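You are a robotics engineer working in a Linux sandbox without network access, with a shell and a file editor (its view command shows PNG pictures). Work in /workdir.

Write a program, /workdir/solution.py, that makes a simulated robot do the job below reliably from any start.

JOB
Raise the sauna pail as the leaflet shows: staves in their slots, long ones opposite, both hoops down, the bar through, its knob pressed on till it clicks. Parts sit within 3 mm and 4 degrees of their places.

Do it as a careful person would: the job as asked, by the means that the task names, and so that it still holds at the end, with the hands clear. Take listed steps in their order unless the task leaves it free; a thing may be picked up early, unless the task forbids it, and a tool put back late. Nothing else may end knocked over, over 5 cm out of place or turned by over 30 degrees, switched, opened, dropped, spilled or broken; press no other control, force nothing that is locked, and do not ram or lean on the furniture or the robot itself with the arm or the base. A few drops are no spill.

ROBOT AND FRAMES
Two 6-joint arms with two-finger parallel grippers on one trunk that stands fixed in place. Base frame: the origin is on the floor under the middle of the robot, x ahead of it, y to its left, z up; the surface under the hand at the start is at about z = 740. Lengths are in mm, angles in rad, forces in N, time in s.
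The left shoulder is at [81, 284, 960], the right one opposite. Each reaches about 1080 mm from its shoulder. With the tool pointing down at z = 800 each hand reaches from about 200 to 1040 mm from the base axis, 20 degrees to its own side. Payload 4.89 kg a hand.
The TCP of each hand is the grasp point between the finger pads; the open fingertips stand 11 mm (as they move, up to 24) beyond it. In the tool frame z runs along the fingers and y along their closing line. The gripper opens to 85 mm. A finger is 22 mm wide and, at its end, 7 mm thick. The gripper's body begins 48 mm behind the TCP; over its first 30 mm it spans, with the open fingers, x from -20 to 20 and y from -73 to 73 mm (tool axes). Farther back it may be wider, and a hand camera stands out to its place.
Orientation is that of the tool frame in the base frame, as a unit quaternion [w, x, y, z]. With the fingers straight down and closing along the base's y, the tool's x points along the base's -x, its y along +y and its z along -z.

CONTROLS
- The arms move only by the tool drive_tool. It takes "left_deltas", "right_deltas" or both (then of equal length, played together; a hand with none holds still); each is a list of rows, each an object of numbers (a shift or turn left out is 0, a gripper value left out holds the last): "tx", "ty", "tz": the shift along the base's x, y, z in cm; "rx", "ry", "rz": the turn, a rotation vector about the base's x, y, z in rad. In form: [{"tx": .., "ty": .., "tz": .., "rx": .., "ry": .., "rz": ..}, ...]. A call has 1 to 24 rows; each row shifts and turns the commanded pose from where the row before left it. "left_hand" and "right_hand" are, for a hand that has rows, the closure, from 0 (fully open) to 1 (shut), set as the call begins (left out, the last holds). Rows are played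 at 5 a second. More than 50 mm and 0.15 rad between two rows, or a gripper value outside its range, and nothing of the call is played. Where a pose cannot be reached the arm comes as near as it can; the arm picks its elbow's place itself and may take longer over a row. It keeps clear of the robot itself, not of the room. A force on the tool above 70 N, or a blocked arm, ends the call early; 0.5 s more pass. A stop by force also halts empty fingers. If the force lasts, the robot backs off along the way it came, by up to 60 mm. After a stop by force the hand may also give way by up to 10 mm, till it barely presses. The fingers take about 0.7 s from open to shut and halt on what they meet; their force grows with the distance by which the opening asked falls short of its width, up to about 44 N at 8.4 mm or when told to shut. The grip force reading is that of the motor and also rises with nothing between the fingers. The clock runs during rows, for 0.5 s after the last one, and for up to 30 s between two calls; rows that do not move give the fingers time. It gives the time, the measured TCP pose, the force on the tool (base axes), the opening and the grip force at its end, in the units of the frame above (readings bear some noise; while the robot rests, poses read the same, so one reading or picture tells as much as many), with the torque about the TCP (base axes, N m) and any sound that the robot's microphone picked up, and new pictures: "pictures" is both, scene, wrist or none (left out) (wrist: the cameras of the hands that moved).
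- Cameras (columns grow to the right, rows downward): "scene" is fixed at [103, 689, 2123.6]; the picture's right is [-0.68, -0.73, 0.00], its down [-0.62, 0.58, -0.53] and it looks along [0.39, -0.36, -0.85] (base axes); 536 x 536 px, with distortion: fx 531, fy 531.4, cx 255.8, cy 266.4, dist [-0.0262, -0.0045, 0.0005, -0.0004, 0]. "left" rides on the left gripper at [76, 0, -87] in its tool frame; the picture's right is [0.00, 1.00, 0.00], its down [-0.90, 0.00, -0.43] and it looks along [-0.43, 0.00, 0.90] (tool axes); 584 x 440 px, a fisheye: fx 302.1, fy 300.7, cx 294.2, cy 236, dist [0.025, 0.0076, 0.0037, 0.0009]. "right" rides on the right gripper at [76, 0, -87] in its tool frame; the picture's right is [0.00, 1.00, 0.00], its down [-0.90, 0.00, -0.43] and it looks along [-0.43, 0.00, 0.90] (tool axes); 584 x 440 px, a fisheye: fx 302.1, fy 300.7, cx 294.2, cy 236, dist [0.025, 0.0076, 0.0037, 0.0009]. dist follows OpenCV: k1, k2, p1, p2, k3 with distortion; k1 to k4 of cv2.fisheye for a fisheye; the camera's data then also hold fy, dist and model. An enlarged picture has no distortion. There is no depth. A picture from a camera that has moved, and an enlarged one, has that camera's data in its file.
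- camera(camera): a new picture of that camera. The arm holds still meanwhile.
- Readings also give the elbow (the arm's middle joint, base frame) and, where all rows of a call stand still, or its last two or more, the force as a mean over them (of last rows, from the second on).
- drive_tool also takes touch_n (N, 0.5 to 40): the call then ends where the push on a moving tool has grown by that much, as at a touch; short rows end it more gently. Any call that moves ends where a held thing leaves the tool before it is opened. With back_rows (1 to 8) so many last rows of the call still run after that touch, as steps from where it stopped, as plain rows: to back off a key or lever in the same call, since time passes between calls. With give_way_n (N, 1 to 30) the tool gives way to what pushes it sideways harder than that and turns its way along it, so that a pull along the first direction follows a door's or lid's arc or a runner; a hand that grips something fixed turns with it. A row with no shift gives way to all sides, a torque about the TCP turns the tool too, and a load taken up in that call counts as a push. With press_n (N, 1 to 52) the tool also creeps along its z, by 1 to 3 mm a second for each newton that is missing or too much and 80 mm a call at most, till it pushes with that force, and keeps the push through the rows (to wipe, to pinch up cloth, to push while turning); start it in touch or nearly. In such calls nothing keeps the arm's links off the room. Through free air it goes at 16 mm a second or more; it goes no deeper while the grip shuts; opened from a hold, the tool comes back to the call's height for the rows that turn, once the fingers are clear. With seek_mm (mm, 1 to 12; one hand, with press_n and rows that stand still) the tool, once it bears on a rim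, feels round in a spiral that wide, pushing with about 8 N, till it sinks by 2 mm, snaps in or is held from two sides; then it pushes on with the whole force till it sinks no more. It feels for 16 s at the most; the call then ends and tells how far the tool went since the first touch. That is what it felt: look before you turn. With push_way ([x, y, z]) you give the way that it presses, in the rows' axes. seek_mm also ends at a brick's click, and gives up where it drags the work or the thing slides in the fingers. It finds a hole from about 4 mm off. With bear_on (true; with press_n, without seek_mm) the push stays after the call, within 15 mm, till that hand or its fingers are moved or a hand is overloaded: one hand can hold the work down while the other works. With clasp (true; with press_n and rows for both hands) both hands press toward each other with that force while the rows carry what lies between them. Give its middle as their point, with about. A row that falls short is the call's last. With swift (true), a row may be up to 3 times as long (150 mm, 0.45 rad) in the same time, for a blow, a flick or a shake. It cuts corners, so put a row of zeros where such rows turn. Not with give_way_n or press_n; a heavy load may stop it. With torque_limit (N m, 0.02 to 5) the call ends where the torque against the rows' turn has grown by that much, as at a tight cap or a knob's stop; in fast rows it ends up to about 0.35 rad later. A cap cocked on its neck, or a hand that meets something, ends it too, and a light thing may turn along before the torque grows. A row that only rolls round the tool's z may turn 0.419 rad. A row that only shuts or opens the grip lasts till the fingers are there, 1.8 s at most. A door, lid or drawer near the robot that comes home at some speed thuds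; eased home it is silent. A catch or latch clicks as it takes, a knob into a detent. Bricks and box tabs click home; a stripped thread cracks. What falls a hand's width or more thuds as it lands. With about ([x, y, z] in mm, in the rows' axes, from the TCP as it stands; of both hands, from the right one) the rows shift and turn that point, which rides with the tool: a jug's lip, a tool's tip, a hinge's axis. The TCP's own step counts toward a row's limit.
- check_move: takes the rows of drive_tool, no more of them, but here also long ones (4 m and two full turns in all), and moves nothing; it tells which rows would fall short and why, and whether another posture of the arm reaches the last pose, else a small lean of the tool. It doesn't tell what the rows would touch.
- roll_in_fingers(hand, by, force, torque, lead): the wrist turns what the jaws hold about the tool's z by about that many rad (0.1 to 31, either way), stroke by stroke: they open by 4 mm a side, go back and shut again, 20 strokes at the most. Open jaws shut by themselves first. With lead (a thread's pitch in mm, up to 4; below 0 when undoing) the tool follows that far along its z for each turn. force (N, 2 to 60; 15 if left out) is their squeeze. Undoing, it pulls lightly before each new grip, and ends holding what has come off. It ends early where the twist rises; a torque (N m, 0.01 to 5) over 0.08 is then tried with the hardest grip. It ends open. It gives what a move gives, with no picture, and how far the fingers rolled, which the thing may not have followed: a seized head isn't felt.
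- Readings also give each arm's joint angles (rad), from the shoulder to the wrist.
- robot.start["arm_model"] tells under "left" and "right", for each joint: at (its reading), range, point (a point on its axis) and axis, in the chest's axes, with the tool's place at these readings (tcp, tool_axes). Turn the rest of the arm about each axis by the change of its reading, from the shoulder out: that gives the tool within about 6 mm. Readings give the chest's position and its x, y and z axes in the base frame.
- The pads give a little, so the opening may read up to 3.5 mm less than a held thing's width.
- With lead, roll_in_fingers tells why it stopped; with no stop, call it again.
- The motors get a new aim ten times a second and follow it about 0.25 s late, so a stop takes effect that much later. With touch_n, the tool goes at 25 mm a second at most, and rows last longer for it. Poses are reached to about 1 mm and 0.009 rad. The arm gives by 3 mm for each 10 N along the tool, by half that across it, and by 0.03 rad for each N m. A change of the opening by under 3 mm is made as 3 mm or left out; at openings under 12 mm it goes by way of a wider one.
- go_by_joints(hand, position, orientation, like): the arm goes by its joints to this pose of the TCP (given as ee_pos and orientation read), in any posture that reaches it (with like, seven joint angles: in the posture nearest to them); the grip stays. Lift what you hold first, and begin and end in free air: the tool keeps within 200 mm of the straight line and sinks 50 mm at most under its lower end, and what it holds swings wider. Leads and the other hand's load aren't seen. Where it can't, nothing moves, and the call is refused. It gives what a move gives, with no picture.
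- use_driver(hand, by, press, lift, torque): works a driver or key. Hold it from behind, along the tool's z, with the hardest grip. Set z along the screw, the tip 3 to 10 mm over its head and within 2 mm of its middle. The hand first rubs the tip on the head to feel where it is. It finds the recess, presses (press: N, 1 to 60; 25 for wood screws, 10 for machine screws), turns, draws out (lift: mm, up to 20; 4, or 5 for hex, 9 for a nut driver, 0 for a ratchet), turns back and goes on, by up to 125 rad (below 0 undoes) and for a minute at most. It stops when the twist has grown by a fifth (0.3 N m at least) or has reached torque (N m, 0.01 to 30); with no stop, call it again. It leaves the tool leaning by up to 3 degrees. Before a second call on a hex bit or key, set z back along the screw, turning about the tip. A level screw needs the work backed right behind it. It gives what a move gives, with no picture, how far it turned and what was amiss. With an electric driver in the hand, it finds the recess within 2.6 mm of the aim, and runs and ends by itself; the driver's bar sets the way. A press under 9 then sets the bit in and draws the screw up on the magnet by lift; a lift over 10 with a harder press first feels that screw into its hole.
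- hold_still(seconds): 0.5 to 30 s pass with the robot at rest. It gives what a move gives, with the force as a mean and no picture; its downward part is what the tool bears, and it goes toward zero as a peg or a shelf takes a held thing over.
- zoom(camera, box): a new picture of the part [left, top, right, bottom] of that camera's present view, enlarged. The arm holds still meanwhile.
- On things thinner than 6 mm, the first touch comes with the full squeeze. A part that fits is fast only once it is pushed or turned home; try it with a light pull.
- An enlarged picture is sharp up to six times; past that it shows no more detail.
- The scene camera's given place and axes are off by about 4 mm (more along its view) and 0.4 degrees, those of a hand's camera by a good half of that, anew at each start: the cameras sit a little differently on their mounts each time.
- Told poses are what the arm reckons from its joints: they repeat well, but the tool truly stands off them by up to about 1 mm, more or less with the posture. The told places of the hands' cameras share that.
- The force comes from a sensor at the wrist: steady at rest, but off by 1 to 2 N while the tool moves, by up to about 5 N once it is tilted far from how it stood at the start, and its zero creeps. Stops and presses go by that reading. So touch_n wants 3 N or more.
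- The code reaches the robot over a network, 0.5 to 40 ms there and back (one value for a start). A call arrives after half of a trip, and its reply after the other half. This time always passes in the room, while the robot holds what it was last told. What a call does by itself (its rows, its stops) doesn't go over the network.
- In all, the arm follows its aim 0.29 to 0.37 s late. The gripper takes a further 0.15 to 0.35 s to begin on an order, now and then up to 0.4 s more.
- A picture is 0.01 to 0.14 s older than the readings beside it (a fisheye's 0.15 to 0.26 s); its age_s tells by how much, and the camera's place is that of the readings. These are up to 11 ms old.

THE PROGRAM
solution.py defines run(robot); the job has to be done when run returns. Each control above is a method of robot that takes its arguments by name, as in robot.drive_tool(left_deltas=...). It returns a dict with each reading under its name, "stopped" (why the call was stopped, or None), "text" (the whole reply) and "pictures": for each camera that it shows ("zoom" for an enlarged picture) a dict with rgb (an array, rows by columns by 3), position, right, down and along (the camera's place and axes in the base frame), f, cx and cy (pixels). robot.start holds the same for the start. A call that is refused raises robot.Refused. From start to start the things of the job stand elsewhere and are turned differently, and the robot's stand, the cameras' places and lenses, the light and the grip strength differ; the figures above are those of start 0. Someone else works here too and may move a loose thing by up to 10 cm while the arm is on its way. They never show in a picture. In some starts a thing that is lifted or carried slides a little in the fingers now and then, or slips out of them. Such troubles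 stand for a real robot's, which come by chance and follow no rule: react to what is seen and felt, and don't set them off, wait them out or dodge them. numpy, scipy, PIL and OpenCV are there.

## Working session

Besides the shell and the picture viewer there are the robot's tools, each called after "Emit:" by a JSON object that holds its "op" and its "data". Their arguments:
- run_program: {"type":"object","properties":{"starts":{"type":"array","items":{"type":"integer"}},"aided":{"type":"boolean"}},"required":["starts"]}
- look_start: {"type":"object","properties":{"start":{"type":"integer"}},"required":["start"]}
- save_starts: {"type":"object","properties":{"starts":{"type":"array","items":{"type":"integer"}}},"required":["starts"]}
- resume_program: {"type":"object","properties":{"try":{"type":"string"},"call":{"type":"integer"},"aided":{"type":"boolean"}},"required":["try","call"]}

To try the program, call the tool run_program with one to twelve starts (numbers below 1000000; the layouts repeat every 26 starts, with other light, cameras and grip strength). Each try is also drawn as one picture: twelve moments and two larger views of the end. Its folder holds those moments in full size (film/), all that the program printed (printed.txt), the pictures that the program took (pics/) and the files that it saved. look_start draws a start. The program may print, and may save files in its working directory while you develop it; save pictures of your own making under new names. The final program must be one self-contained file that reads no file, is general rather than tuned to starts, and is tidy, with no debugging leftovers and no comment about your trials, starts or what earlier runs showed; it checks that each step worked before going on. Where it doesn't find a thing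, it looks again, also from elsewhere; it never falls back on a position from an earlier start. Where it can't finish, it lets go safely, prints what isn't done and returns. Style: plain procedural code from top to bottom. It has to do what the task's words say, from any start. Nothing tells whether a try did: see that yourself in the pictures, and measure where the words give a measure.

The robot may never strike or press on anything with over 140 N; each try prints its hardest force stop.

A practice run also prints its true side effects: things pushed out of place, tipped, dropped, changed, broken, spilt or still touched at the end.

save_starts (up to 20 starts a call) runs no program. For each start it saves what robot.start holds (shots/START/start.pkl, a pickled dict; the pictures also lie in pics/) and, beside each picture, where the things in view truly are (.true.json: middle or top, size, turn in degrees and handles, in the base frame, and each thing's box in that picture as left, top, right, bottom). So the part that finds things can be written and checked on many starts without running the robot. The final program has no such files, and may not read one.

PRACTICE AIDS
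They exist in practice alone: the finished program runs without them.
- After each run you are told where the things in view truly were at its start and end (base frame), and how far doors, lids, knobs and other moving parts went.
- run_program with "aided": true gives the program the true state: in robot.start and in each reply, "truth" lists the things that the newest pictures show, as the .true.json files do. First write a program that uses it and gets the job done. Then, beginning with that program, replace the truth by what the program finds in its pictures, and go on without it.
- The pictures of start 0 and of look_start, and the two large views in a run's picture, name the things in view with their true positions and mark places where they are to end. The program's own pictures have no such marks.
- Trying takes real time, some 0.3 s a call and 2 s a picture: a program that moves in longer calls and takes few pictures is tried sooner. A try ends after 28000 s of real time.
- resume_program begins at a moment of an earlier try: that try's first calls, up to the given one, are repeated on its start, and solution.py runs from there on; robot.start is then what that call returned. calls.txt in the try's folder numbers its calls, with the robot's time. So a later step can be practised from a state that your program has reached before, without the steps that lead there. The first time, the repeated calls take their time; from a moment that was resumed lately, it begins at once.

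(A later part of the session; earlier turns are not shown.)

```bash
cd /workdir; sed -n 1,330p dev/p8_stave.py
```

```text
# ---------------------------------------------------------------- looking
class Trouble(Exception):
    """A step didn't go as planned."""


def move(robot, goals, widths=None, still=1):
    if any(T is None for T in goals.values()) or not travel(robot, goals, widths, still):
        raise Trouble("the arms found no way")


def calibrate(robot, hand):
    """Learns from views of the slots how the hand's camera sits, and where the base is for this arm."""
    centre, side, views = world["base"][:3, 3], SIDE[hand], []
    q = inverse(hand, pose_of(centre + [-60, 60 * side, 150], axes_from(-EZ, EY)))[0]
    for roll, eye in ((-2.3, (0, 0, 260)), (-0.8, (-170, 0, 230)), (-0.8, (0, 0, 260)), (0.8, (0, 0, 260)),
                      (0.8, (-30, 170 * side, 230)), (2.3, (0, 0, 260))):
        T = look_pose(hand, centre, centre + eye, start=np.append(q[:5], roll))
        if T is not None and travel(robot, {hand: T}, still=2):
            views.append(take_view(robot, hand, around(centre, 102)))
    for _ in range(2):
        world["bases"][hand] = fit_mount(hand, views) if views else None
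    if world["bases"][hand] is None:
        raise Trouble("the base's slots weren't seen clearly")


def survey(robot, rows=2):
    """Views of the whole bench, which is split into patches: a list of their centres, radii and views."""
    patches, steps = [], np.arange(rows) - (rows - 1) / 2
    ways, radius = heading(0.7 * world["surveys"] + np.pi * np.array([1, 1 / 3, -1 / 3])), 430 / rows
    world["surveys"] += 1
    for k, y in enumerate(640 / rows * steps):
        for x in 50 + 560 / rows * steps[::(-1) ** k]:
            centres = {hand: world["base"][:3, 3] + [x, 320 * SIDE[hand] + y, -10] for hand in HANDS}
            views = {hand: [] for hand in HANDS}
            for eye in (280 * ways + 800 * EZ) / rows:
                goals = {hand: look_pose(hand, centre, centre + eye) for hand, centre in centres.items()}
                goals = {hand: T for hand, T in goals.items() if T is not None}
                if travel(robot, goals, {hand: OPEN for hand in HANDS}, still=2):
                    for hand in goals:
                        views[hand].append(take_view(robot, hand, around(centres[hand], radius)))
            patches += [(centres[hand], radius, views[hand]) for hand in HANDS if len(views[hand]) > 1]
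    if not patches:
        raise Trouble("no place to look at the bench from")
    return patches


def take_stock(robot, rows=2):
    """Surveys the bench and enters all that stands or lies on it."""
    patches = survey(robot, rows)
    views = [view for _, _, some in patches for view in some]
    if not world["fixed"]:
        find_fixed(views)
    find_easel(views)
    found = [stave for centre, radius, some in patches for stave in find_staves(
        some, centre, radius, [view for other, _, more in patches if other is not centre for view in more])
        ] if len(world["placed"]) < SLOTS else []
    world["staves"], world["fresh"] = [], []
    for stave in sorted(found, key=lambda stave: -stave["grade"]):
        if not any(clash(other, stave) for other in world["staves"]):
            world["staves"].append(stave)
    trace("survey", len(world["staves"]), "views", views[0]["n"], [(s["kind"][0], *stave_centre(s).round().tolist(), round(float(s["grade"]), 2)) for s in world["staves"]])  #DEV
    for name in MODELS:
        if name not in world["fitted"]:
            grade, T = find_thing(name, views, world["base"][:3, 3] + 60 * EX, np.array([360, 680]))
            if grade > 0.5:
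                world["things"][name] = T


def look_at(robot, hand, centre, radius, height=260.0):
    """Three views, from different sides, of what lies within the radius round centre."""
    back, views = unit((arms[hand]["root"] - centre) * [1, 1, 0]), []
    for angle in (1.9, 0.0, -1.9):
        eye = centre + 0.38 * height * rotation(angle * EZ) @ back + height * EZ
        T = look_pose(hand, centre, eye)
        if T is not None and travel(robot, {hand: T}, {hand: OPEN}, still=2):
            views.append(take_view(robot, hand, around(centre, radius)))
    if len(views) < 2:
        raise Trouble("no place to look from")
    return views


def look_for_staves(robot, hand, centre, radius=125.0):
    """Brings the list of loose staves up to date round centre, and marks those just seen."""
    centre = np.append(centre[:2], TABLE + 15)
    views = look_at(robot, hand, centre, radius, max(260, 1.9 * radius))

    def shown(stave):
        return np.mean([in_picture(view, project(view, stave_core(stave))).mean() for view in views])

    seen = [stave for stave in find_staves(views, centre, radius) if shown(stave) > 0.8]
    kept = [stave for stave in world["staves"] if shown(stave) < 0.9 and not any(clash(other, stave) for other in seen)]
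    world["staves"], world["fresh"] = seen + kept, seen
    trace("look", hand, centre[:2], "views", views[0]["n"], "left", len(world["staves"]), [(s["kind"][0], *stave_centre(s).round().tolist(), round(float(s["grade"]), 2)) for s in seen])  #DEV


def pail_view(robot, hand, points):
    """A view of points at the pail; they and the view's camera are in the pail's frame."""
    view = take_view(robot, hand, apply(world["bases"][hand], points))
    view["told"] = invert(world["bases"][hand]) @ view["told"]
    return view


def view_pail(robot, points, eyes):
    """Views of points at the pail from eyes, given as hand and place from the points' middle."""
    target, views = (points.min(0) + points.max(0)) / 2, []
    for hand, eye in eyes:
        base, other = world["bases"][hand], OTHER[hand]
        other_q = posture(other)[None] if arms[other]["engaged"] else None
        T = look_pose(hand, apply(base, target), apply(base, target + eye), other_q=other_q)
        if T is not None and travel(robot, {hand: T}, {hand: OPEN}, still=2):
            views.append(pail_view(robot, hand, points))
    if len(views) < 2:
        raise Trouble("no place to look at the pail from")
    return views


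def spot_turn(views):
    """Grade and pose, in the pail's frame as it was, of the base with the staves that stand in it."""
    model = joined([(STANDING[world["placed"][slot]] if slot in world["placed"] else SLOT, slot_frame(slot))
                    for slot in range(SLOTS)])
    model["pivot"], spread = np.zeros(3), (0.2, 0.2, 0.2, 0.001, 0.001, 0.03)
    fits = [fit_model(model, turned(angle * EZ), views, (2.5, 1.5, 1.0), 0, spread) for angle in 0.04 * np.arange(-5, 6)]
    T, grade = max(fits, key=lambda fit: fit[1])
    trace("base views", views[0]["n"], round(grade, 2), T[:3, 3], "deg", round(np.degrees(T[1, 0]), 2), np.array([g for _, g in fits]))  #DEV
    return grade, T


def look_at_base(robot):
    """Brings the base's pose up to date, for it can turn between its cleats. Gives the views."""
    free = [hand for hand in HANDS if not arms[hand]["held"]]
    move(robot, {hand: rest_pose(hand) for hand in HANDS})
    eyes = [(hand, (x, y * SIDE[hand], 270)) for (x, y), hand in zip(((-150, 60), (30, 150), (0, -20), (-150, -110)), 4 * free)]
    views = view_pail(robot, np.vstack([around(z * EZ, 104) for z in (0, TOP["short"])]), eyes)
    grade, T = spot_turn(views)
    world["base in doubt"] = False
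    if grade > 0.35 and abs(T[1, 0]) > 0.008:
        turn = turned(np.arctan2(T[1, 0], T[0, 0]) * EZ)
        world["base"], world["bases"] = world["base"] @ turn, {hand: base @ turn for hand, base in world["bases"].items()}
        for view in views:
            view["told"] = invert(turn) @ view["told"]
    return views


# ---------------------------------------------------------------- holding
def hold(hand, kind, grip, width, lead=0.03):
    """Notes that the hand holds a thing whose pose in the tool frame is grip.

    By lead the pictures so far favour this way round of the thing over the others.
    """
    arms[hand]["held"] = {"kind": kind, "grip": grip, "width": width, "lead": lead}
    arms[hand]["load"] = carried_balls(grip, load_balls(kind))


def load_balls(kind):
    if kind in HOOP_SIZES:
        return np.hstack([circle(93)[::4] + 10 * EZ, np.full((24, 1), 16)])
    if kind in STAVES:
        return np.stack(grid([0], [-9, 9], np.append(np.arange(-2, TOP[kind] - 8, 12), TOP[kind] - 8), [11]), -1)
    return np.stack(grid([0], [0], np.arange(-9, BAR_LENGTH, 12) if kind == "bar" else [10], [12]), -1)


def holds(hand):
    held = arms[hand]["held"]
    return held is not None and -4.5 < arms[hand]["width"] - held["width"] < 3.5


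def require_hold(hand):
    if not holds(hand):
        raise Trouble("the part slipped out of the %s hand" % hand)


def forget_load(hand):
    arms[hand].update(held=None, load=np.zeros((0, 4)), engaged=False)


def between_pads(kind, grip, width):
    """The grip of a part once the pads have squared and centred it."""
    if kind in HOOP_SIZES:
        wall = apply(grip, unit(invert(grip)[:3, 3] * [1, 1, 0]) * np.mean(HOOP_SIZES[kind][:2]))
        return shift(y=-wall[1]) @ grip
    if kind not in STAVES:
        return shift(y=-grip[1, 3]) @ grip
    across = grip[:3, int(width > 25)]
    across = across * np.sign(across[1])
    grip = turned(np.cross(across, EY) * np.arccos(min(1.0, across[1])) / (length(np.cross(across, EY)) + 1e-9)) @ grip
    return shift(y=-apply(grip, np.array([-1.5 * (width < 12.5), 0, 0]))[1]) @ grip


def held_pose(hand):
    return arms[hand]["pose"] @ arms[hand]["held"]["grip"]


def fit_held(held, tool, T, views, slipped=False):
    """Pose and grade of a held part as the views show it near T, or else where it may have slipped to from there."""
    kind, by_faces = held["kind"], held["kind"] in STAVES and held["width"] < 12.5
    sign, spread = (0.5, (6, 6, 6, 0.1, 0.1, 0.001 if by_faces else 0.15)) if kind in STAVES else (0, (6, 6, 6, 0.03, 0.03, 0.001))
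    starts = [tool @ between_pads(kind, invert(tool) @ T, held["width"]) if by_faces else T]
    if slipped:
        slips = [turned(angle * tool[:3, 1], tool[:3, 3]) @ starts[0] @ shift(z=way)
                 for angle, way in zip(*grid([0, -0.12, 0.12, -0.26, 0.26, -0.42, 0.42], [0, -9, 9, -20, 20]))]
        rough = [fit_model(PARTS[kind], slip, views, (7, 4, 2.5), sign, spread) for slip in slips]
        starts = [start for start, _ in sorted(rough, key=lambda fit: -fit[1])[:2]]
    found, grade = max((fit_model(PARTS[kind], start, views, (5 - slipped, 3, 1.8, 1.0), sign, spread) for start in starts),
                       key=lambda fit: fit[1])
    return found, grade - 0.06 * slipped


def locate_held(robot, holder, judge):
    """Looks with both cameras how a part sits in the hand. Gives its pose as the judge's arm reckons."""
    held = arms[holder]["held"]
    kind, T, tool = held["kind"], held_pose(holder), arms[holder]["pose"]
    views = [take_view(robot, hand, surroundings(kind, T, 18)) for hand in (judge, OTHER[judge])]
    views[1]["told"] = pose_of((world["bases"][judge] - world["bases"][OTHER[judge]])[:3, 3]) @ views[1]["told"]
    middle = pose_of(middle_of(kind))
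    flips = FLIPS if kind in STAVES else FLIPS[::2] if kind == "knob" else FLIPS[:1]
    starts = [T @ middle @ np.diag(signs + (1,)) @ invert(middle) for signs in flips]
    fits = [fit_held(held, tool, start, views) for start in starts]
    if max(grade for _, grade in fits) < 0.6:
        fits = [max(fit, fit_held(held, tool, start, views, True), key=lambda fit: fit[1]) for fit, start in zip(fits, starts)]
    scores = np.array([grade + held["lead"] * (k == 0) for k, (_, grade) in enumerate(fits)])
    found, grade = fits[scores.argmax()]
    d = invert(T) @ found; trace("held", holder, judge, "views", views[0]["n"], kind, round(grade, 2), d[:3, 3], np.degrees(turn_between(np.eye(4), d)), "w", arms[holder]["width"], scores)  #DEV
    if grade < 0.36:
        raise Trouble("the part in the hand wasn't seen clearly")
    hold(holder, kind, invert(tool) @ found, held["width"], scores.max() - np.sort(np.append(scores, 0))[-2])
    return found


# ---------------------------------------------------------------- picking up and putting down
def reach_down(robot, hand, T, force=5.0, still=0):
    """Moves gently to T and stops at a touch. Gives the way that was left."""
    reply = go(robot, hand, T, step=5.0, touch_n=force, still=still)
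    left = length((T - arms[hand]["pose"])[:3, 3]) if reply["stopped"] else 0.0
    if reply["stopped"]: trace("   touched", hand, "left", round(left, 1), arms[hand]["force"])  #DEV
    return left


def feel_down(robot, hand, T, most, still=0):
    """Takes the empty fingers to T. Where they stop more than most short of it, the place is noted as taken."""
    left = reach_down(robot, hand, T, still=still)
    if left > most:
        half, tip = arms[hand]["width"] / 2, fingertip(arms[hand]["width"])
        world["bumps"] += [box(arms[hand]["pose"], (-10, y - 3, tip), (10, y + 3, tip + left)) for y in (-half - 4, half + 4)]
        raise Trouble("the fingers met something on their way down")
    return left


def trim(robot, hand, T, point, trimmed=np.eye(4), way=EZ):
    """Shifts the aim from trimmed @ T till a point of the tool is read in line, along way, with its place at T."""
    for _ in range(3):
        miss = apply(T, point) - apply(arms[hand]["pose"], point)
        miss -= way * (miss @ way)
        trace("      trim", miss, arms[hand]["force"])  #DEV
        if length(miss) < 0.6 or length(arms[hand]["force"]) > 4:
            break
        trimmed = pose_of(0.8 * miss) @ trimmed
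        go(robot, hand, trimmed @ T, still=1)
    return trimmed


def back_off(robot, hand, back=35.0, up=55.0):
    T = arms[hand]["aim"] @ shift(z=-back)
    go(robot, hand, T, shift(z=up) @ T)


def take(robot, kind, S, plan, covers=()):
    """Shuts the fingers on the part that is at the pose S, after a last look at it."""
    hand, T = plan["hand"], plan["tool"]
    trace("pick", hand, kind, apply(S, middle_of(kind)), round(plan["cost"], 1), plan.get("info"), plan["opening"])  #DEV
    move(robot, {hand: approach(T)[0]}, {hand: plan["opening"]})
    feel_down(robot, hand, approach(T)[1], 1.0, still=1)
    view, upright = take_view(robot, hand, surroundings(kind, S, 10)), np.abs(S[2, :3]) > 0.7
    spread = np.append(2 - 1.7 * upright, 0.001 + 0.02 * upright)
    found, grade = fit_model(PARTS[kind], S, [view], (4, 2.5, 1.5), int(kind in STAVES), spread, covers)
    drift = apply(found, middle_of(kind)) - apply(S, middle_of(kind))
    trace("   check view", view["n"], round(grade, 2), drift)  #DEV
    if grade < 0.4 or length(drift) > 5:
        raise Trouble("the part isn't where it was")
    S, T = pose_of(drift * [1, 1, 0]) @ S, pose_of(drift * [1, 1, 0]) @ T
    feel_down(robot, hand, approach(T)[2], 1.0)
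    if feel_down(robot, hand, T, 4.5):
        go(robot, hand, arms[hand]["aim"] @ shift(z=-2.0))
    set_width(robot, hand, 0)
    world["taken at"] = arms[hand]["pose"]
    hold(hand, kind, between_pads(kind, invert(arms[hand]["pose"]) @ S, plan["width"]), plan["width"])
    trace("   shut", arms[hand]["width"], arms[hand]["force"])  #DEV


def pick_up(robot, kind, S, plan, covers=()):
    hand = plan["hand"]
    take(robot, kind, S, plan, covers)
    if holds(hand):
        go(robot, hand, shift(z=20) @ arms[hand]["aim"], step=7.0)
        go(robot, hand, shift(z=55) @ arms[hand]["aim"], step=20.0)
    if not holds(hand):
        raise Trouble("the part didn't stay in the fingers")


def drag(robot, plan):
    """Presses on a stave with the shut fingertips and draws it along."""
    hand, T = plan["hand"], plan["tool"]
    trace("drag", hand, T[:3, 3], T[:3, 2], plan["way"], round(plan["cost"], 1))  #DEV
    move(robot, {hand: approach(T)[0]}, {hand: 0})
    feel_down(robot, hand, approach(T)[2], 1.0)
    if not 0 < reach_down(robot, hand, T @ shift(z=7), 4.0) < 18:
        raise Trouble("the stave wasn't felt where it was seen")
    go(robot, hand, pose_of(plan["way"]) @ arms[hand]["aim"], step=5.0, press_n=8.0, push_way=[0, 0, -1])
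    trace("   dragged", arms[hand]["pose"][:3, 3], arms[hand]["force"])  #DEV
    back_off(robot, hand)


def park(robot, hand):
    """Lays the held stave down out of the way."""
    held, T = arms[hand]["held"], parking_pose(hand)
    if T is None:
        raise Trouble("there is no free place for a stave")
    trace("park", hand, T[:3, 3])  #DEV
    move(robot, {hand: shift(z=70) @ T})
    reach_down(robot, hand, shift(z=-4) @ T, 4.0)
    require_hold(hand)
    world["staves"].append({"kind": held["kind"], "pose": T @ held["grip"], "grade": 0.7})
    world["parked"].append(stave_centre(world["staves"][-1]))
    set_width(robot, hand, held["width"] + 16)
    forget_load(hand)
    back_off(robot, hand)


# ---------------------------------------------------------------- handing over and standing staves
def hand_over(robot, giver, slot):
    """Passes the stave to the other hand, unless a look at it shows that another grasp is needed."""
```

```bash
cd /workdir; sed -n 331,630p dev/p8_stave.py
```

```text
    taker = OTHER[giver]
    for grasp, width in next_grasps(giver, slot)[:4]:
        T = meeting_pose(giver, grasp, width)
        if T is not None:
            break
    else:
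        raise Trouble("the hands found no way to meet")
    planned = T @ arms[giver]["held"]["grip"] @ grasp
    trace("meet", giver, T[:3, 3], T[:3, 2], planned[:3, 2], "grasp", grasp[:3, 3], grasp[:3, 2], width)  #DEV
    move(robot, {giver: T, taker: planned @ shift(z=-60)}, {taker: width + 20}, still=2)
    S = locate_held(robot, giver, taker)
    options = [(S @ grasp, width) for grasp, width in next_grasps(giver, slot)[:12]]
    options = [(goal, opening) for goal, opening in options if opening == width and reaches(taker, goal, arms[taker]["aim"])[0]
               and length((goal - planned)[:3, 3]) < 25 and length(turn_between(goal, planned)) < 0.45]
    if not options:
        trace("   other grasp needed")  #DEV
        return
    goal = options[0][0]
    go(robot, taker, goal @ shift(z=-55), goal @ shift(z=-38))
    if reach_down(robot, taker, goal, 6.0) > 3 or not holds(giver):
        go(robot, taker, goal @ shift(z=-60))
        raise Trouble("the second hand didn't get round the stave")
    set_width(robot, taker, 0)
    kind = arms[giver]["held"]["kind"]
    hold(taker, kind, between_pads(kind, invert(arms[taker]["pose"]) @ S, width), width, arms[giver]["held"]["lead"])
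    trace("   taken", arms[taker]["width"], arms[taker]["force"], arms[giver]["force"])  #DEV
    loser = giver if holds(taker) else taker
    opening = (arms[giver]["held"]["width"] if loser == giver else width) + 20
    forget_load(loser)
    set_width(robot, loser, opening)
    go(robot, loser, arms[loser]["aim"] @ shift(z=-70))
    if loser == taker:
        raise Trouble("the second hand didn't get hold of the stave")


def ready_for(hand, slot):
    held = arms[hand]["held"]
    grasp = invert(held["grip"])
    return held["width"] < 12.5 and grasp[2, 3] > STEP + 15 and can_stand(hand, slot, grasp[None], -1.0)[0]


def push_home(robot, hand, home):
    """Presses the held stave on where it has jammed in the slot, twisting it a little. Gives how high it still is."""
    for twist, force in ((0, 12.0), (0.02, 12.0), (-0.04, 12.0), (0.02, 18.0), (None, None)):
        height = (invert(home) @ held_pose(hand))[2, 3]
        if twist is None or not 1.5 < height < TENON - 1.2 or not holds(hand):
            return height
        trace("      push", twist, force, round(height, 1), arms[hand]["force"] @ home[:3, :3])  #DEV
        go(robot, hand, turned(twist * EZ, home[:3, 3]) @ arms[hand]["aim"])
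        reach_down(robot, hand, shift(z=-height - 1.5 - 0.2 * force) @ arms[hand]["aim"], force)


def find_slot(robot, hand, slot):
    """Lowers the held stave at a few places round the slot's middle till it is home. Tells whether it is."""
    _, _, over, home = way_in(hand, slot)
    grasp, ring = invert(arms[hand]["held"]["grip"]), heading(np.pi / 2 * np.array([1, 3, 2, 0]) + np.pi / 4 * world["troubles"])
    for aside in shift(*np.vstack([np.zeros(3), 2 * ring]).T):
        reach_down(robot, hand, over @ aside @ grasp, 6.0)
        trimmed = trim(robot, hand, over @ aside @ grasp, apply(invert(grasp), -TENON * EZ))
        reach_down(robot, hand, trimmed @ home @ aside @ shift(z=-4) @ grasp, 7.0)
        height = push_home(robot, hand, home)
        trace("   seat", slot, tuple(aside[:2, 3].round(1).tolist()), "lag", trimmed[:3, 3], "at", (invert(home) @ held_pose(hand))[:3, 3], "force", arms[hand]["force"] @ home[:3, :3], arms[hand]["width"])  #DEV
        require_hold(hand)
        if height < 2.5:
            return True
        if height < TENON - 1.2:
            start = arms[hand]["aim"]
            wriggle = [turned(0.025 * (-1) ** k * EZ, home[:3, 3]) @ shift(z=2.0 * k) @ start for k in range(1, 7)]
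            go(robot, hand, *wriggle, over @ grasp, step=5.0)
            break
        go(robot, hand, trimmed @ over @ aside @ grasp, step=5.0)
    return False


def stand_stave(robot, hand, slot):
    """Stands the held stave in the slot, unless a look at it shows that another grasp or way is needed."""
    kind, other, planned = arms[hand]["held"]["kind"], OTHER[hand], invert(arms[hand]["held"]["grip"])
    high, low, _, home = way_in(hand, slot)
    poses = [S @ planned for S in (high, low, home)]
    watching = watching_pose(other, apply(high, stave_middle(kind) - 10 * EZ), high[:3, 0], poses)
    move(robot, {hand: poses[0], other: watching}, {other: OPEN}, still=2)
    require_hold(hand)
    locate_held(robot, hand, hand)
    grasp = invert(arms[hand]["held"]["grip"])
    if not ready_for(hand, slot) or length(turn_between(grasp, planned)) > 0.2:
        trace("   not ready after look")  #DEV
        return
    go(robot, hand, high @ grasp)
    if reach_down(robot, hand, low @ grasp, 6.0) or not find_slot(robot, hand, slot):
        out = shift(z=(arms[hand]["aim"] - low @ grasp)[2, 3].clip(0)) @ low @ grasp
        go(robot, hand, out, high @ grasp, step=12.0)
        world["base in doubt"] = True
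        world["doubts"].append(home[:3, 3])
        raise Trouble("a stave didn't go into its slot")
    go(robot, hand, shift(z=1.0) @ arms[hand]["aim"])
    forget_load(hand)
    set_width(robot, hand, 22)
    world["placed"][slot] = kind
    go(robot, hand, shift(z=35) @ arms[hand]["aim"], step=12.0)
    go(robot, hand, shift(z=60) @ arms[hand]["aim"], still=1)
    check_stave(robot, slot)


def spot_stave(slot, views):
    """How clearly views in the pail's frame show the slot's stave, and how far its top is from its place."""
    kind, home = world["placed"][slot], slot_frame(slot)
    covers = [(STAVES[other], slot_frame(k)) for k, other in world["placed"].items() if k != slot]
    T, grade = max((fit_model(STANDING[kind], home @ shift(z=z), views, (3, 1.8, 1.0), 0.5, (1, 1, 2, 0.02, 0.02, 0.02), covers)
                    for z in (0, 6, 12)), key=lambda fit: fit[1] - 0.005 * fit[0][2, 3])
    off = apply(invert(home) @ T, TOP[kind] * EZ) - TOP[kind] * EZ
    trace("   stands", slot, "views", views[0]["n"], round(float(grade), 2), off)  #DEV
    return grade, off


def check_stave(robot, slot):
    """Looks whether the stave stands in its slot, and takes it out again where it stands badly."""
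    kind = world["placed"][slot]
    grade, off = spot_stave(slot, [pail_view(robot, hand, surroundings(kind, slot_frame(slot), 12)) for hand in HANDS])
    if grade < 0.5 or length(off) > 2.8 or abs(off[1]) > 1.8:
        grade, off = spot_stave(slot, look_at_base(robot))
        if grade < 0.3 or length(off) > 4.5:
            del world["placed"][slot]
            if grade < 0.3:
                world["doubts"].append((world["base"] @ slot_frame(slot))[:3, 3])
            else:
                S = world["base"] @ slot_frame(slot) @ shift(*off)
                stave = {"kind": kind, "pose": S}
                plan = plan_pick(stave, {hand: 0 for hand in HANDS}, scene_boxes())
                if np.isfinite(plan["cost"]):
                    pick_up(robot, kind, S, plan)
            raise Trouble("a stave doesn't stand well in its slot")


def hinders(stave, slot):
    """Whether a loose stave lies on the base, or so near the slot that it can't be taken once that is filled."""
    core, place = stave_core(stave)[:, :2], (world["base"] @ slot_frame(slot))[:2, 3]
    if world["troubles"] > 5:
        return length(core - place).min() < 25
    return (length(core - world["base"][:2, 3]).min() < BASE_RADIUS + 2 or length(core - place).min() < 45
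            or length(core.mean(0) - place) < 100)


def stave_gap(stave, others):
    """Least distance between the core of a stave and those of the others."""
    return min([length(stave_core(stave)[:, None] - stave_core(other)).min() for other in others], default=np.inf)


def count_near(stave, places):
    return sum(length(stave_centre(stave) - place) < 22 for place in places)


def wanted_staves(slot, kind):
    """Those in the slot's way, else those of its kind, else those that may hide one or be mistaken."""
    staves = world["staves"]
    suspects = [stave for stave in staves if world["searches"] and not count_near(stave, world["parked"])
                and (stave["grade"] < 0.72 or stave_gap(stave, [other for other in staves if other is not stave]) < 20)]
    return [stave for stave in staves if hinders(stave, slot)] or [stave for stave in staves if stave["kind"] == kind] or suspects


def choose_stave(slot, kind):
    """The stave to pick or drag next, for this slot or to get it out of the way, with the plan for it."""
    staves, wanted = world["staves"], wanted_staves(slot, kind)
    hands = {hand: 4.0 * (not can_stand(OTHER[hand], slot, top_grasps(kind)[0]).any()) for hand in HANDS}

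    def own_cost(stave):
        return (min(length(stave_centre(stave) - world["base"][:3, 3]), 280) / 40 + 10 * max(0, 0.62 - stave["grade"])
                - 2.5 * any(stave is other for other in world["fresh"]) + 5 * count_near(stave, world["failed"]))

    options = [(np.inf, None, None)]
    for stave in staves:
        apart = stave_gap(stave, wanted)
        if (apart == 0 or apart < 35 and not count_near(stave, world["parked"])) and not any(lies_on(other, stave) for other in staves):
            plan = plan_pick(stave, hands, scene_boxes(stave))
            options.append((plan["cost"] + own_cost(stave) + (8 + apart / 5) * (apart > 0) + 3 * count_near(stave, world["failed"]), stave, plan))
    for stave in wanted:
        if min(option[0] for option in options) > own_cost(stave) + 14:
            plan = plan_drag(stave, scene_boxes(stave))
            options.append((max(0, plan["cost"]) + own_cost(stave) + 14 + 6 * count_near(stave, world["dragged"]), stave, plan))
    return min(options, key=lambda option: option[0])[1:]


def fetch_stave(robot, slot, kind):
    """Picks up a stave for the slot, or one that is in the way. One that can't be taken is drawn into more room."""
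    for _ in range(8):
        stave, plan = choose_stave(slot, kind)
        if stave is None:
            world["searches"] += 1
            take_stock(robot, 2 if world["searches"] % 2 else 3)
            if choose_stave(slot, kind)[0] is None:
                break
        elif not any(stave is other for other in world["fresh"]):
            look_for_staves(robot, plan["hand"], stave_centre(stave), 125 + 20 * (stave["kind"] == "long"))
        else:
            covers = [(STAVES[other["kind"]], other["pose"]) for other in world["fresh"] if other is not stave]
            world["fresh"], world["doubts"] = [], [stave_centre(stave)]
            world["dragged" if "way" in plan else "failed"].append(stave_centre(stave))
            if "way" in plan:
                drag(robot, plan)
            else:
                pick_up(robot, stave["kind"], stave["pose"], plan, covers)
                world["staves"], world["doubts"] = [other for other in world["staves"] if other is not stave], []
                world["failed"].pop()
            return
    raise Trouble("no %s stave was found that can be taken" % kind)


def recover(robot):
    """After trouble: opens hands that hold nothing sure, raises them and notes where a load may have fallen."""
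    for hand in HANDS:
        drive(robot, {hand: []}, still=1)
        held = arms[hand]["held"]
        if held and not holds(hand):
            world["doubts"].append(arms[hand]["pose"][:3, 3])
            forget_load(hand)
            set_width(robot, hand, max(arms[hand]["width"], held["width"]) + 12)
        if room_gap(hand, posture(hand), obstacles())[0] < 10 and not arms[hand]["engaged"]:
            back_off(robot, hand, 0 if arms[hand]["held"] else 25, 60)
    if world["troubles"] > 1:
        travel(robot, {hand: rest_pose(hand) for hand in HANDS if not arms[hand]["engaged"]})


def fill_slot(robot, slot, kind):
    """One move towards having a stave stand in the slot."""
    hand = next((hand for hand in HANDS if arms[hand]["held"]), None)
    if hand:
        require_hold(hand)
    if world["base in doubt"]:
        look_at_base(robot)
    elif hand is None and world["troubles"] >= 3 * world["stocks"] + 3:
        world["stocks"] += 1
        take_stock(robot)
    elif world["doubts"]:
        place = world["doubts"].pop()
        look_for_staves(robot, OTHER[hand] if hand else "left" if place[1] > 0 else "right", place, 200.0)
    elif hand is None:
        fetch_stave(robot, slot, kind)
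    elif arms[hand]["held"]["kind"] != kind or any(hinders(stave, slot) for stave in world["staves"]):
        if abs(arms[hand]["held"]["grip"][2, 2]) < 0.8:
            park(robot, hand)
        else:
            hand_over(robot, hand, None)
    elif ready_for(hand, slot):
        stand_stave(robot, hand, slot)
    else:
        hand_over(robot, hand, slot)


def next_slot():
    """The slot to fill next, in the leaflet's order, and its kind of stave."""
    for kind, fronts in (("long", ([4], [12])), ("short", ([3, 2, 1, 0], [13, 14, 15, 0])), ("short", ([5, 6, 7, 8], [11, 10, 9, 8]))):
        slots = [next((slot for slot in front if slot not in world["placed"]), None) for front in fronts]
        slots = [slot for slot in slots if slot is not None]
        if slots:
            return min(slots, key=lambda slot: (slot % 8 == 0, sum(hinders(stave, slot) for stave in world["staves"]))), kind


def raise_staves(robot):
    while len(world["placed"]) < SLOTS:
        slot, kind = next_slot()
        trace("=== slot", slot, kind, "calls", world["calls"])  #DEV
        snapshot()  #DEV
        world.update(troubles=0, searches=0, stocks=0, bumps=[], fresh=[])
        for _ in range(80):
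            try:
                fill_slot(robot, slot, kind)
            except Trouble as trouble:
                trace("TROUBLE", trouble)  #DEV
                world["troubles"] += 1
                if world["troubles"] > 11:
                    raise
                recover(robot)
            if slot in world["placed"]:
                break
        else:
            raise Trouble("a stave couldn't be stood in its slot")
    world.update(staves=[], bumps=[], doubts=[])


def get_ready(robot):
    world.update({"mount": {}, "bases": {}, "layer": 130.0, "surveys": 0, "troubles": 0, "heard": "", "base in doubt": False,
                  "fixed": [], "bumps": [], "staves": [], "failed": [], "dragged": [], "doubts": [], "parked": [], "placed": {},
                  "things": {}, "fitted": [], "at pail": None, "pressed at": 0.0, "from above": False, "presses": 0})
    for hand in HANDS:
        arms[hand] = {"lens": make_view(robot.start["pictures"][hand], hand), "held": None, "load": np.zeros((0, 4)), "engaged": False,
                      "root": np.array(robot.start["arm_model"][hand]["point"][0]) + robot.start["chest position"]}
    read(robot.start)
    for hand in HANDS:
        arms[hand]["aim"] = arms[hand]["pose"]
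    world["base"] = max((spot_base(arms[hand]["lens"]) for hand in HANDS), key=lambda found: found[0])[1]
    world["easel"] = [box(pose_of(world["base"][:3, 3]), (180, -330, -20), (450, 330, 240))]
    for hand in HANDS:
        calibrate(robot, hand)
    world["base"] = pose_of(sum(world["bases"].values())[:3, 3] / 2, world["bases"]["left"][:3, :3])
    take_stock(robot)
    if "bar" in world["things"]:
        T = world["things"]["bar"]
        rest = pose_of(apply(T, 91 * EZ) * [1, 1, 0] + TABLE * EZ, axes_from(EZ, T[:3, 2]))
        world["fixed"] += [box(rest, (-17, -68, 0), (17, 68, 9))] + [box(rest, (-17, y - 9, 0), (17, y + 9, 24)) for y in (-58, 58)]
        world["staves"] = [stave for stave in world["staves"] if has_room(stave)]
    world["layer"] = 45.0
```

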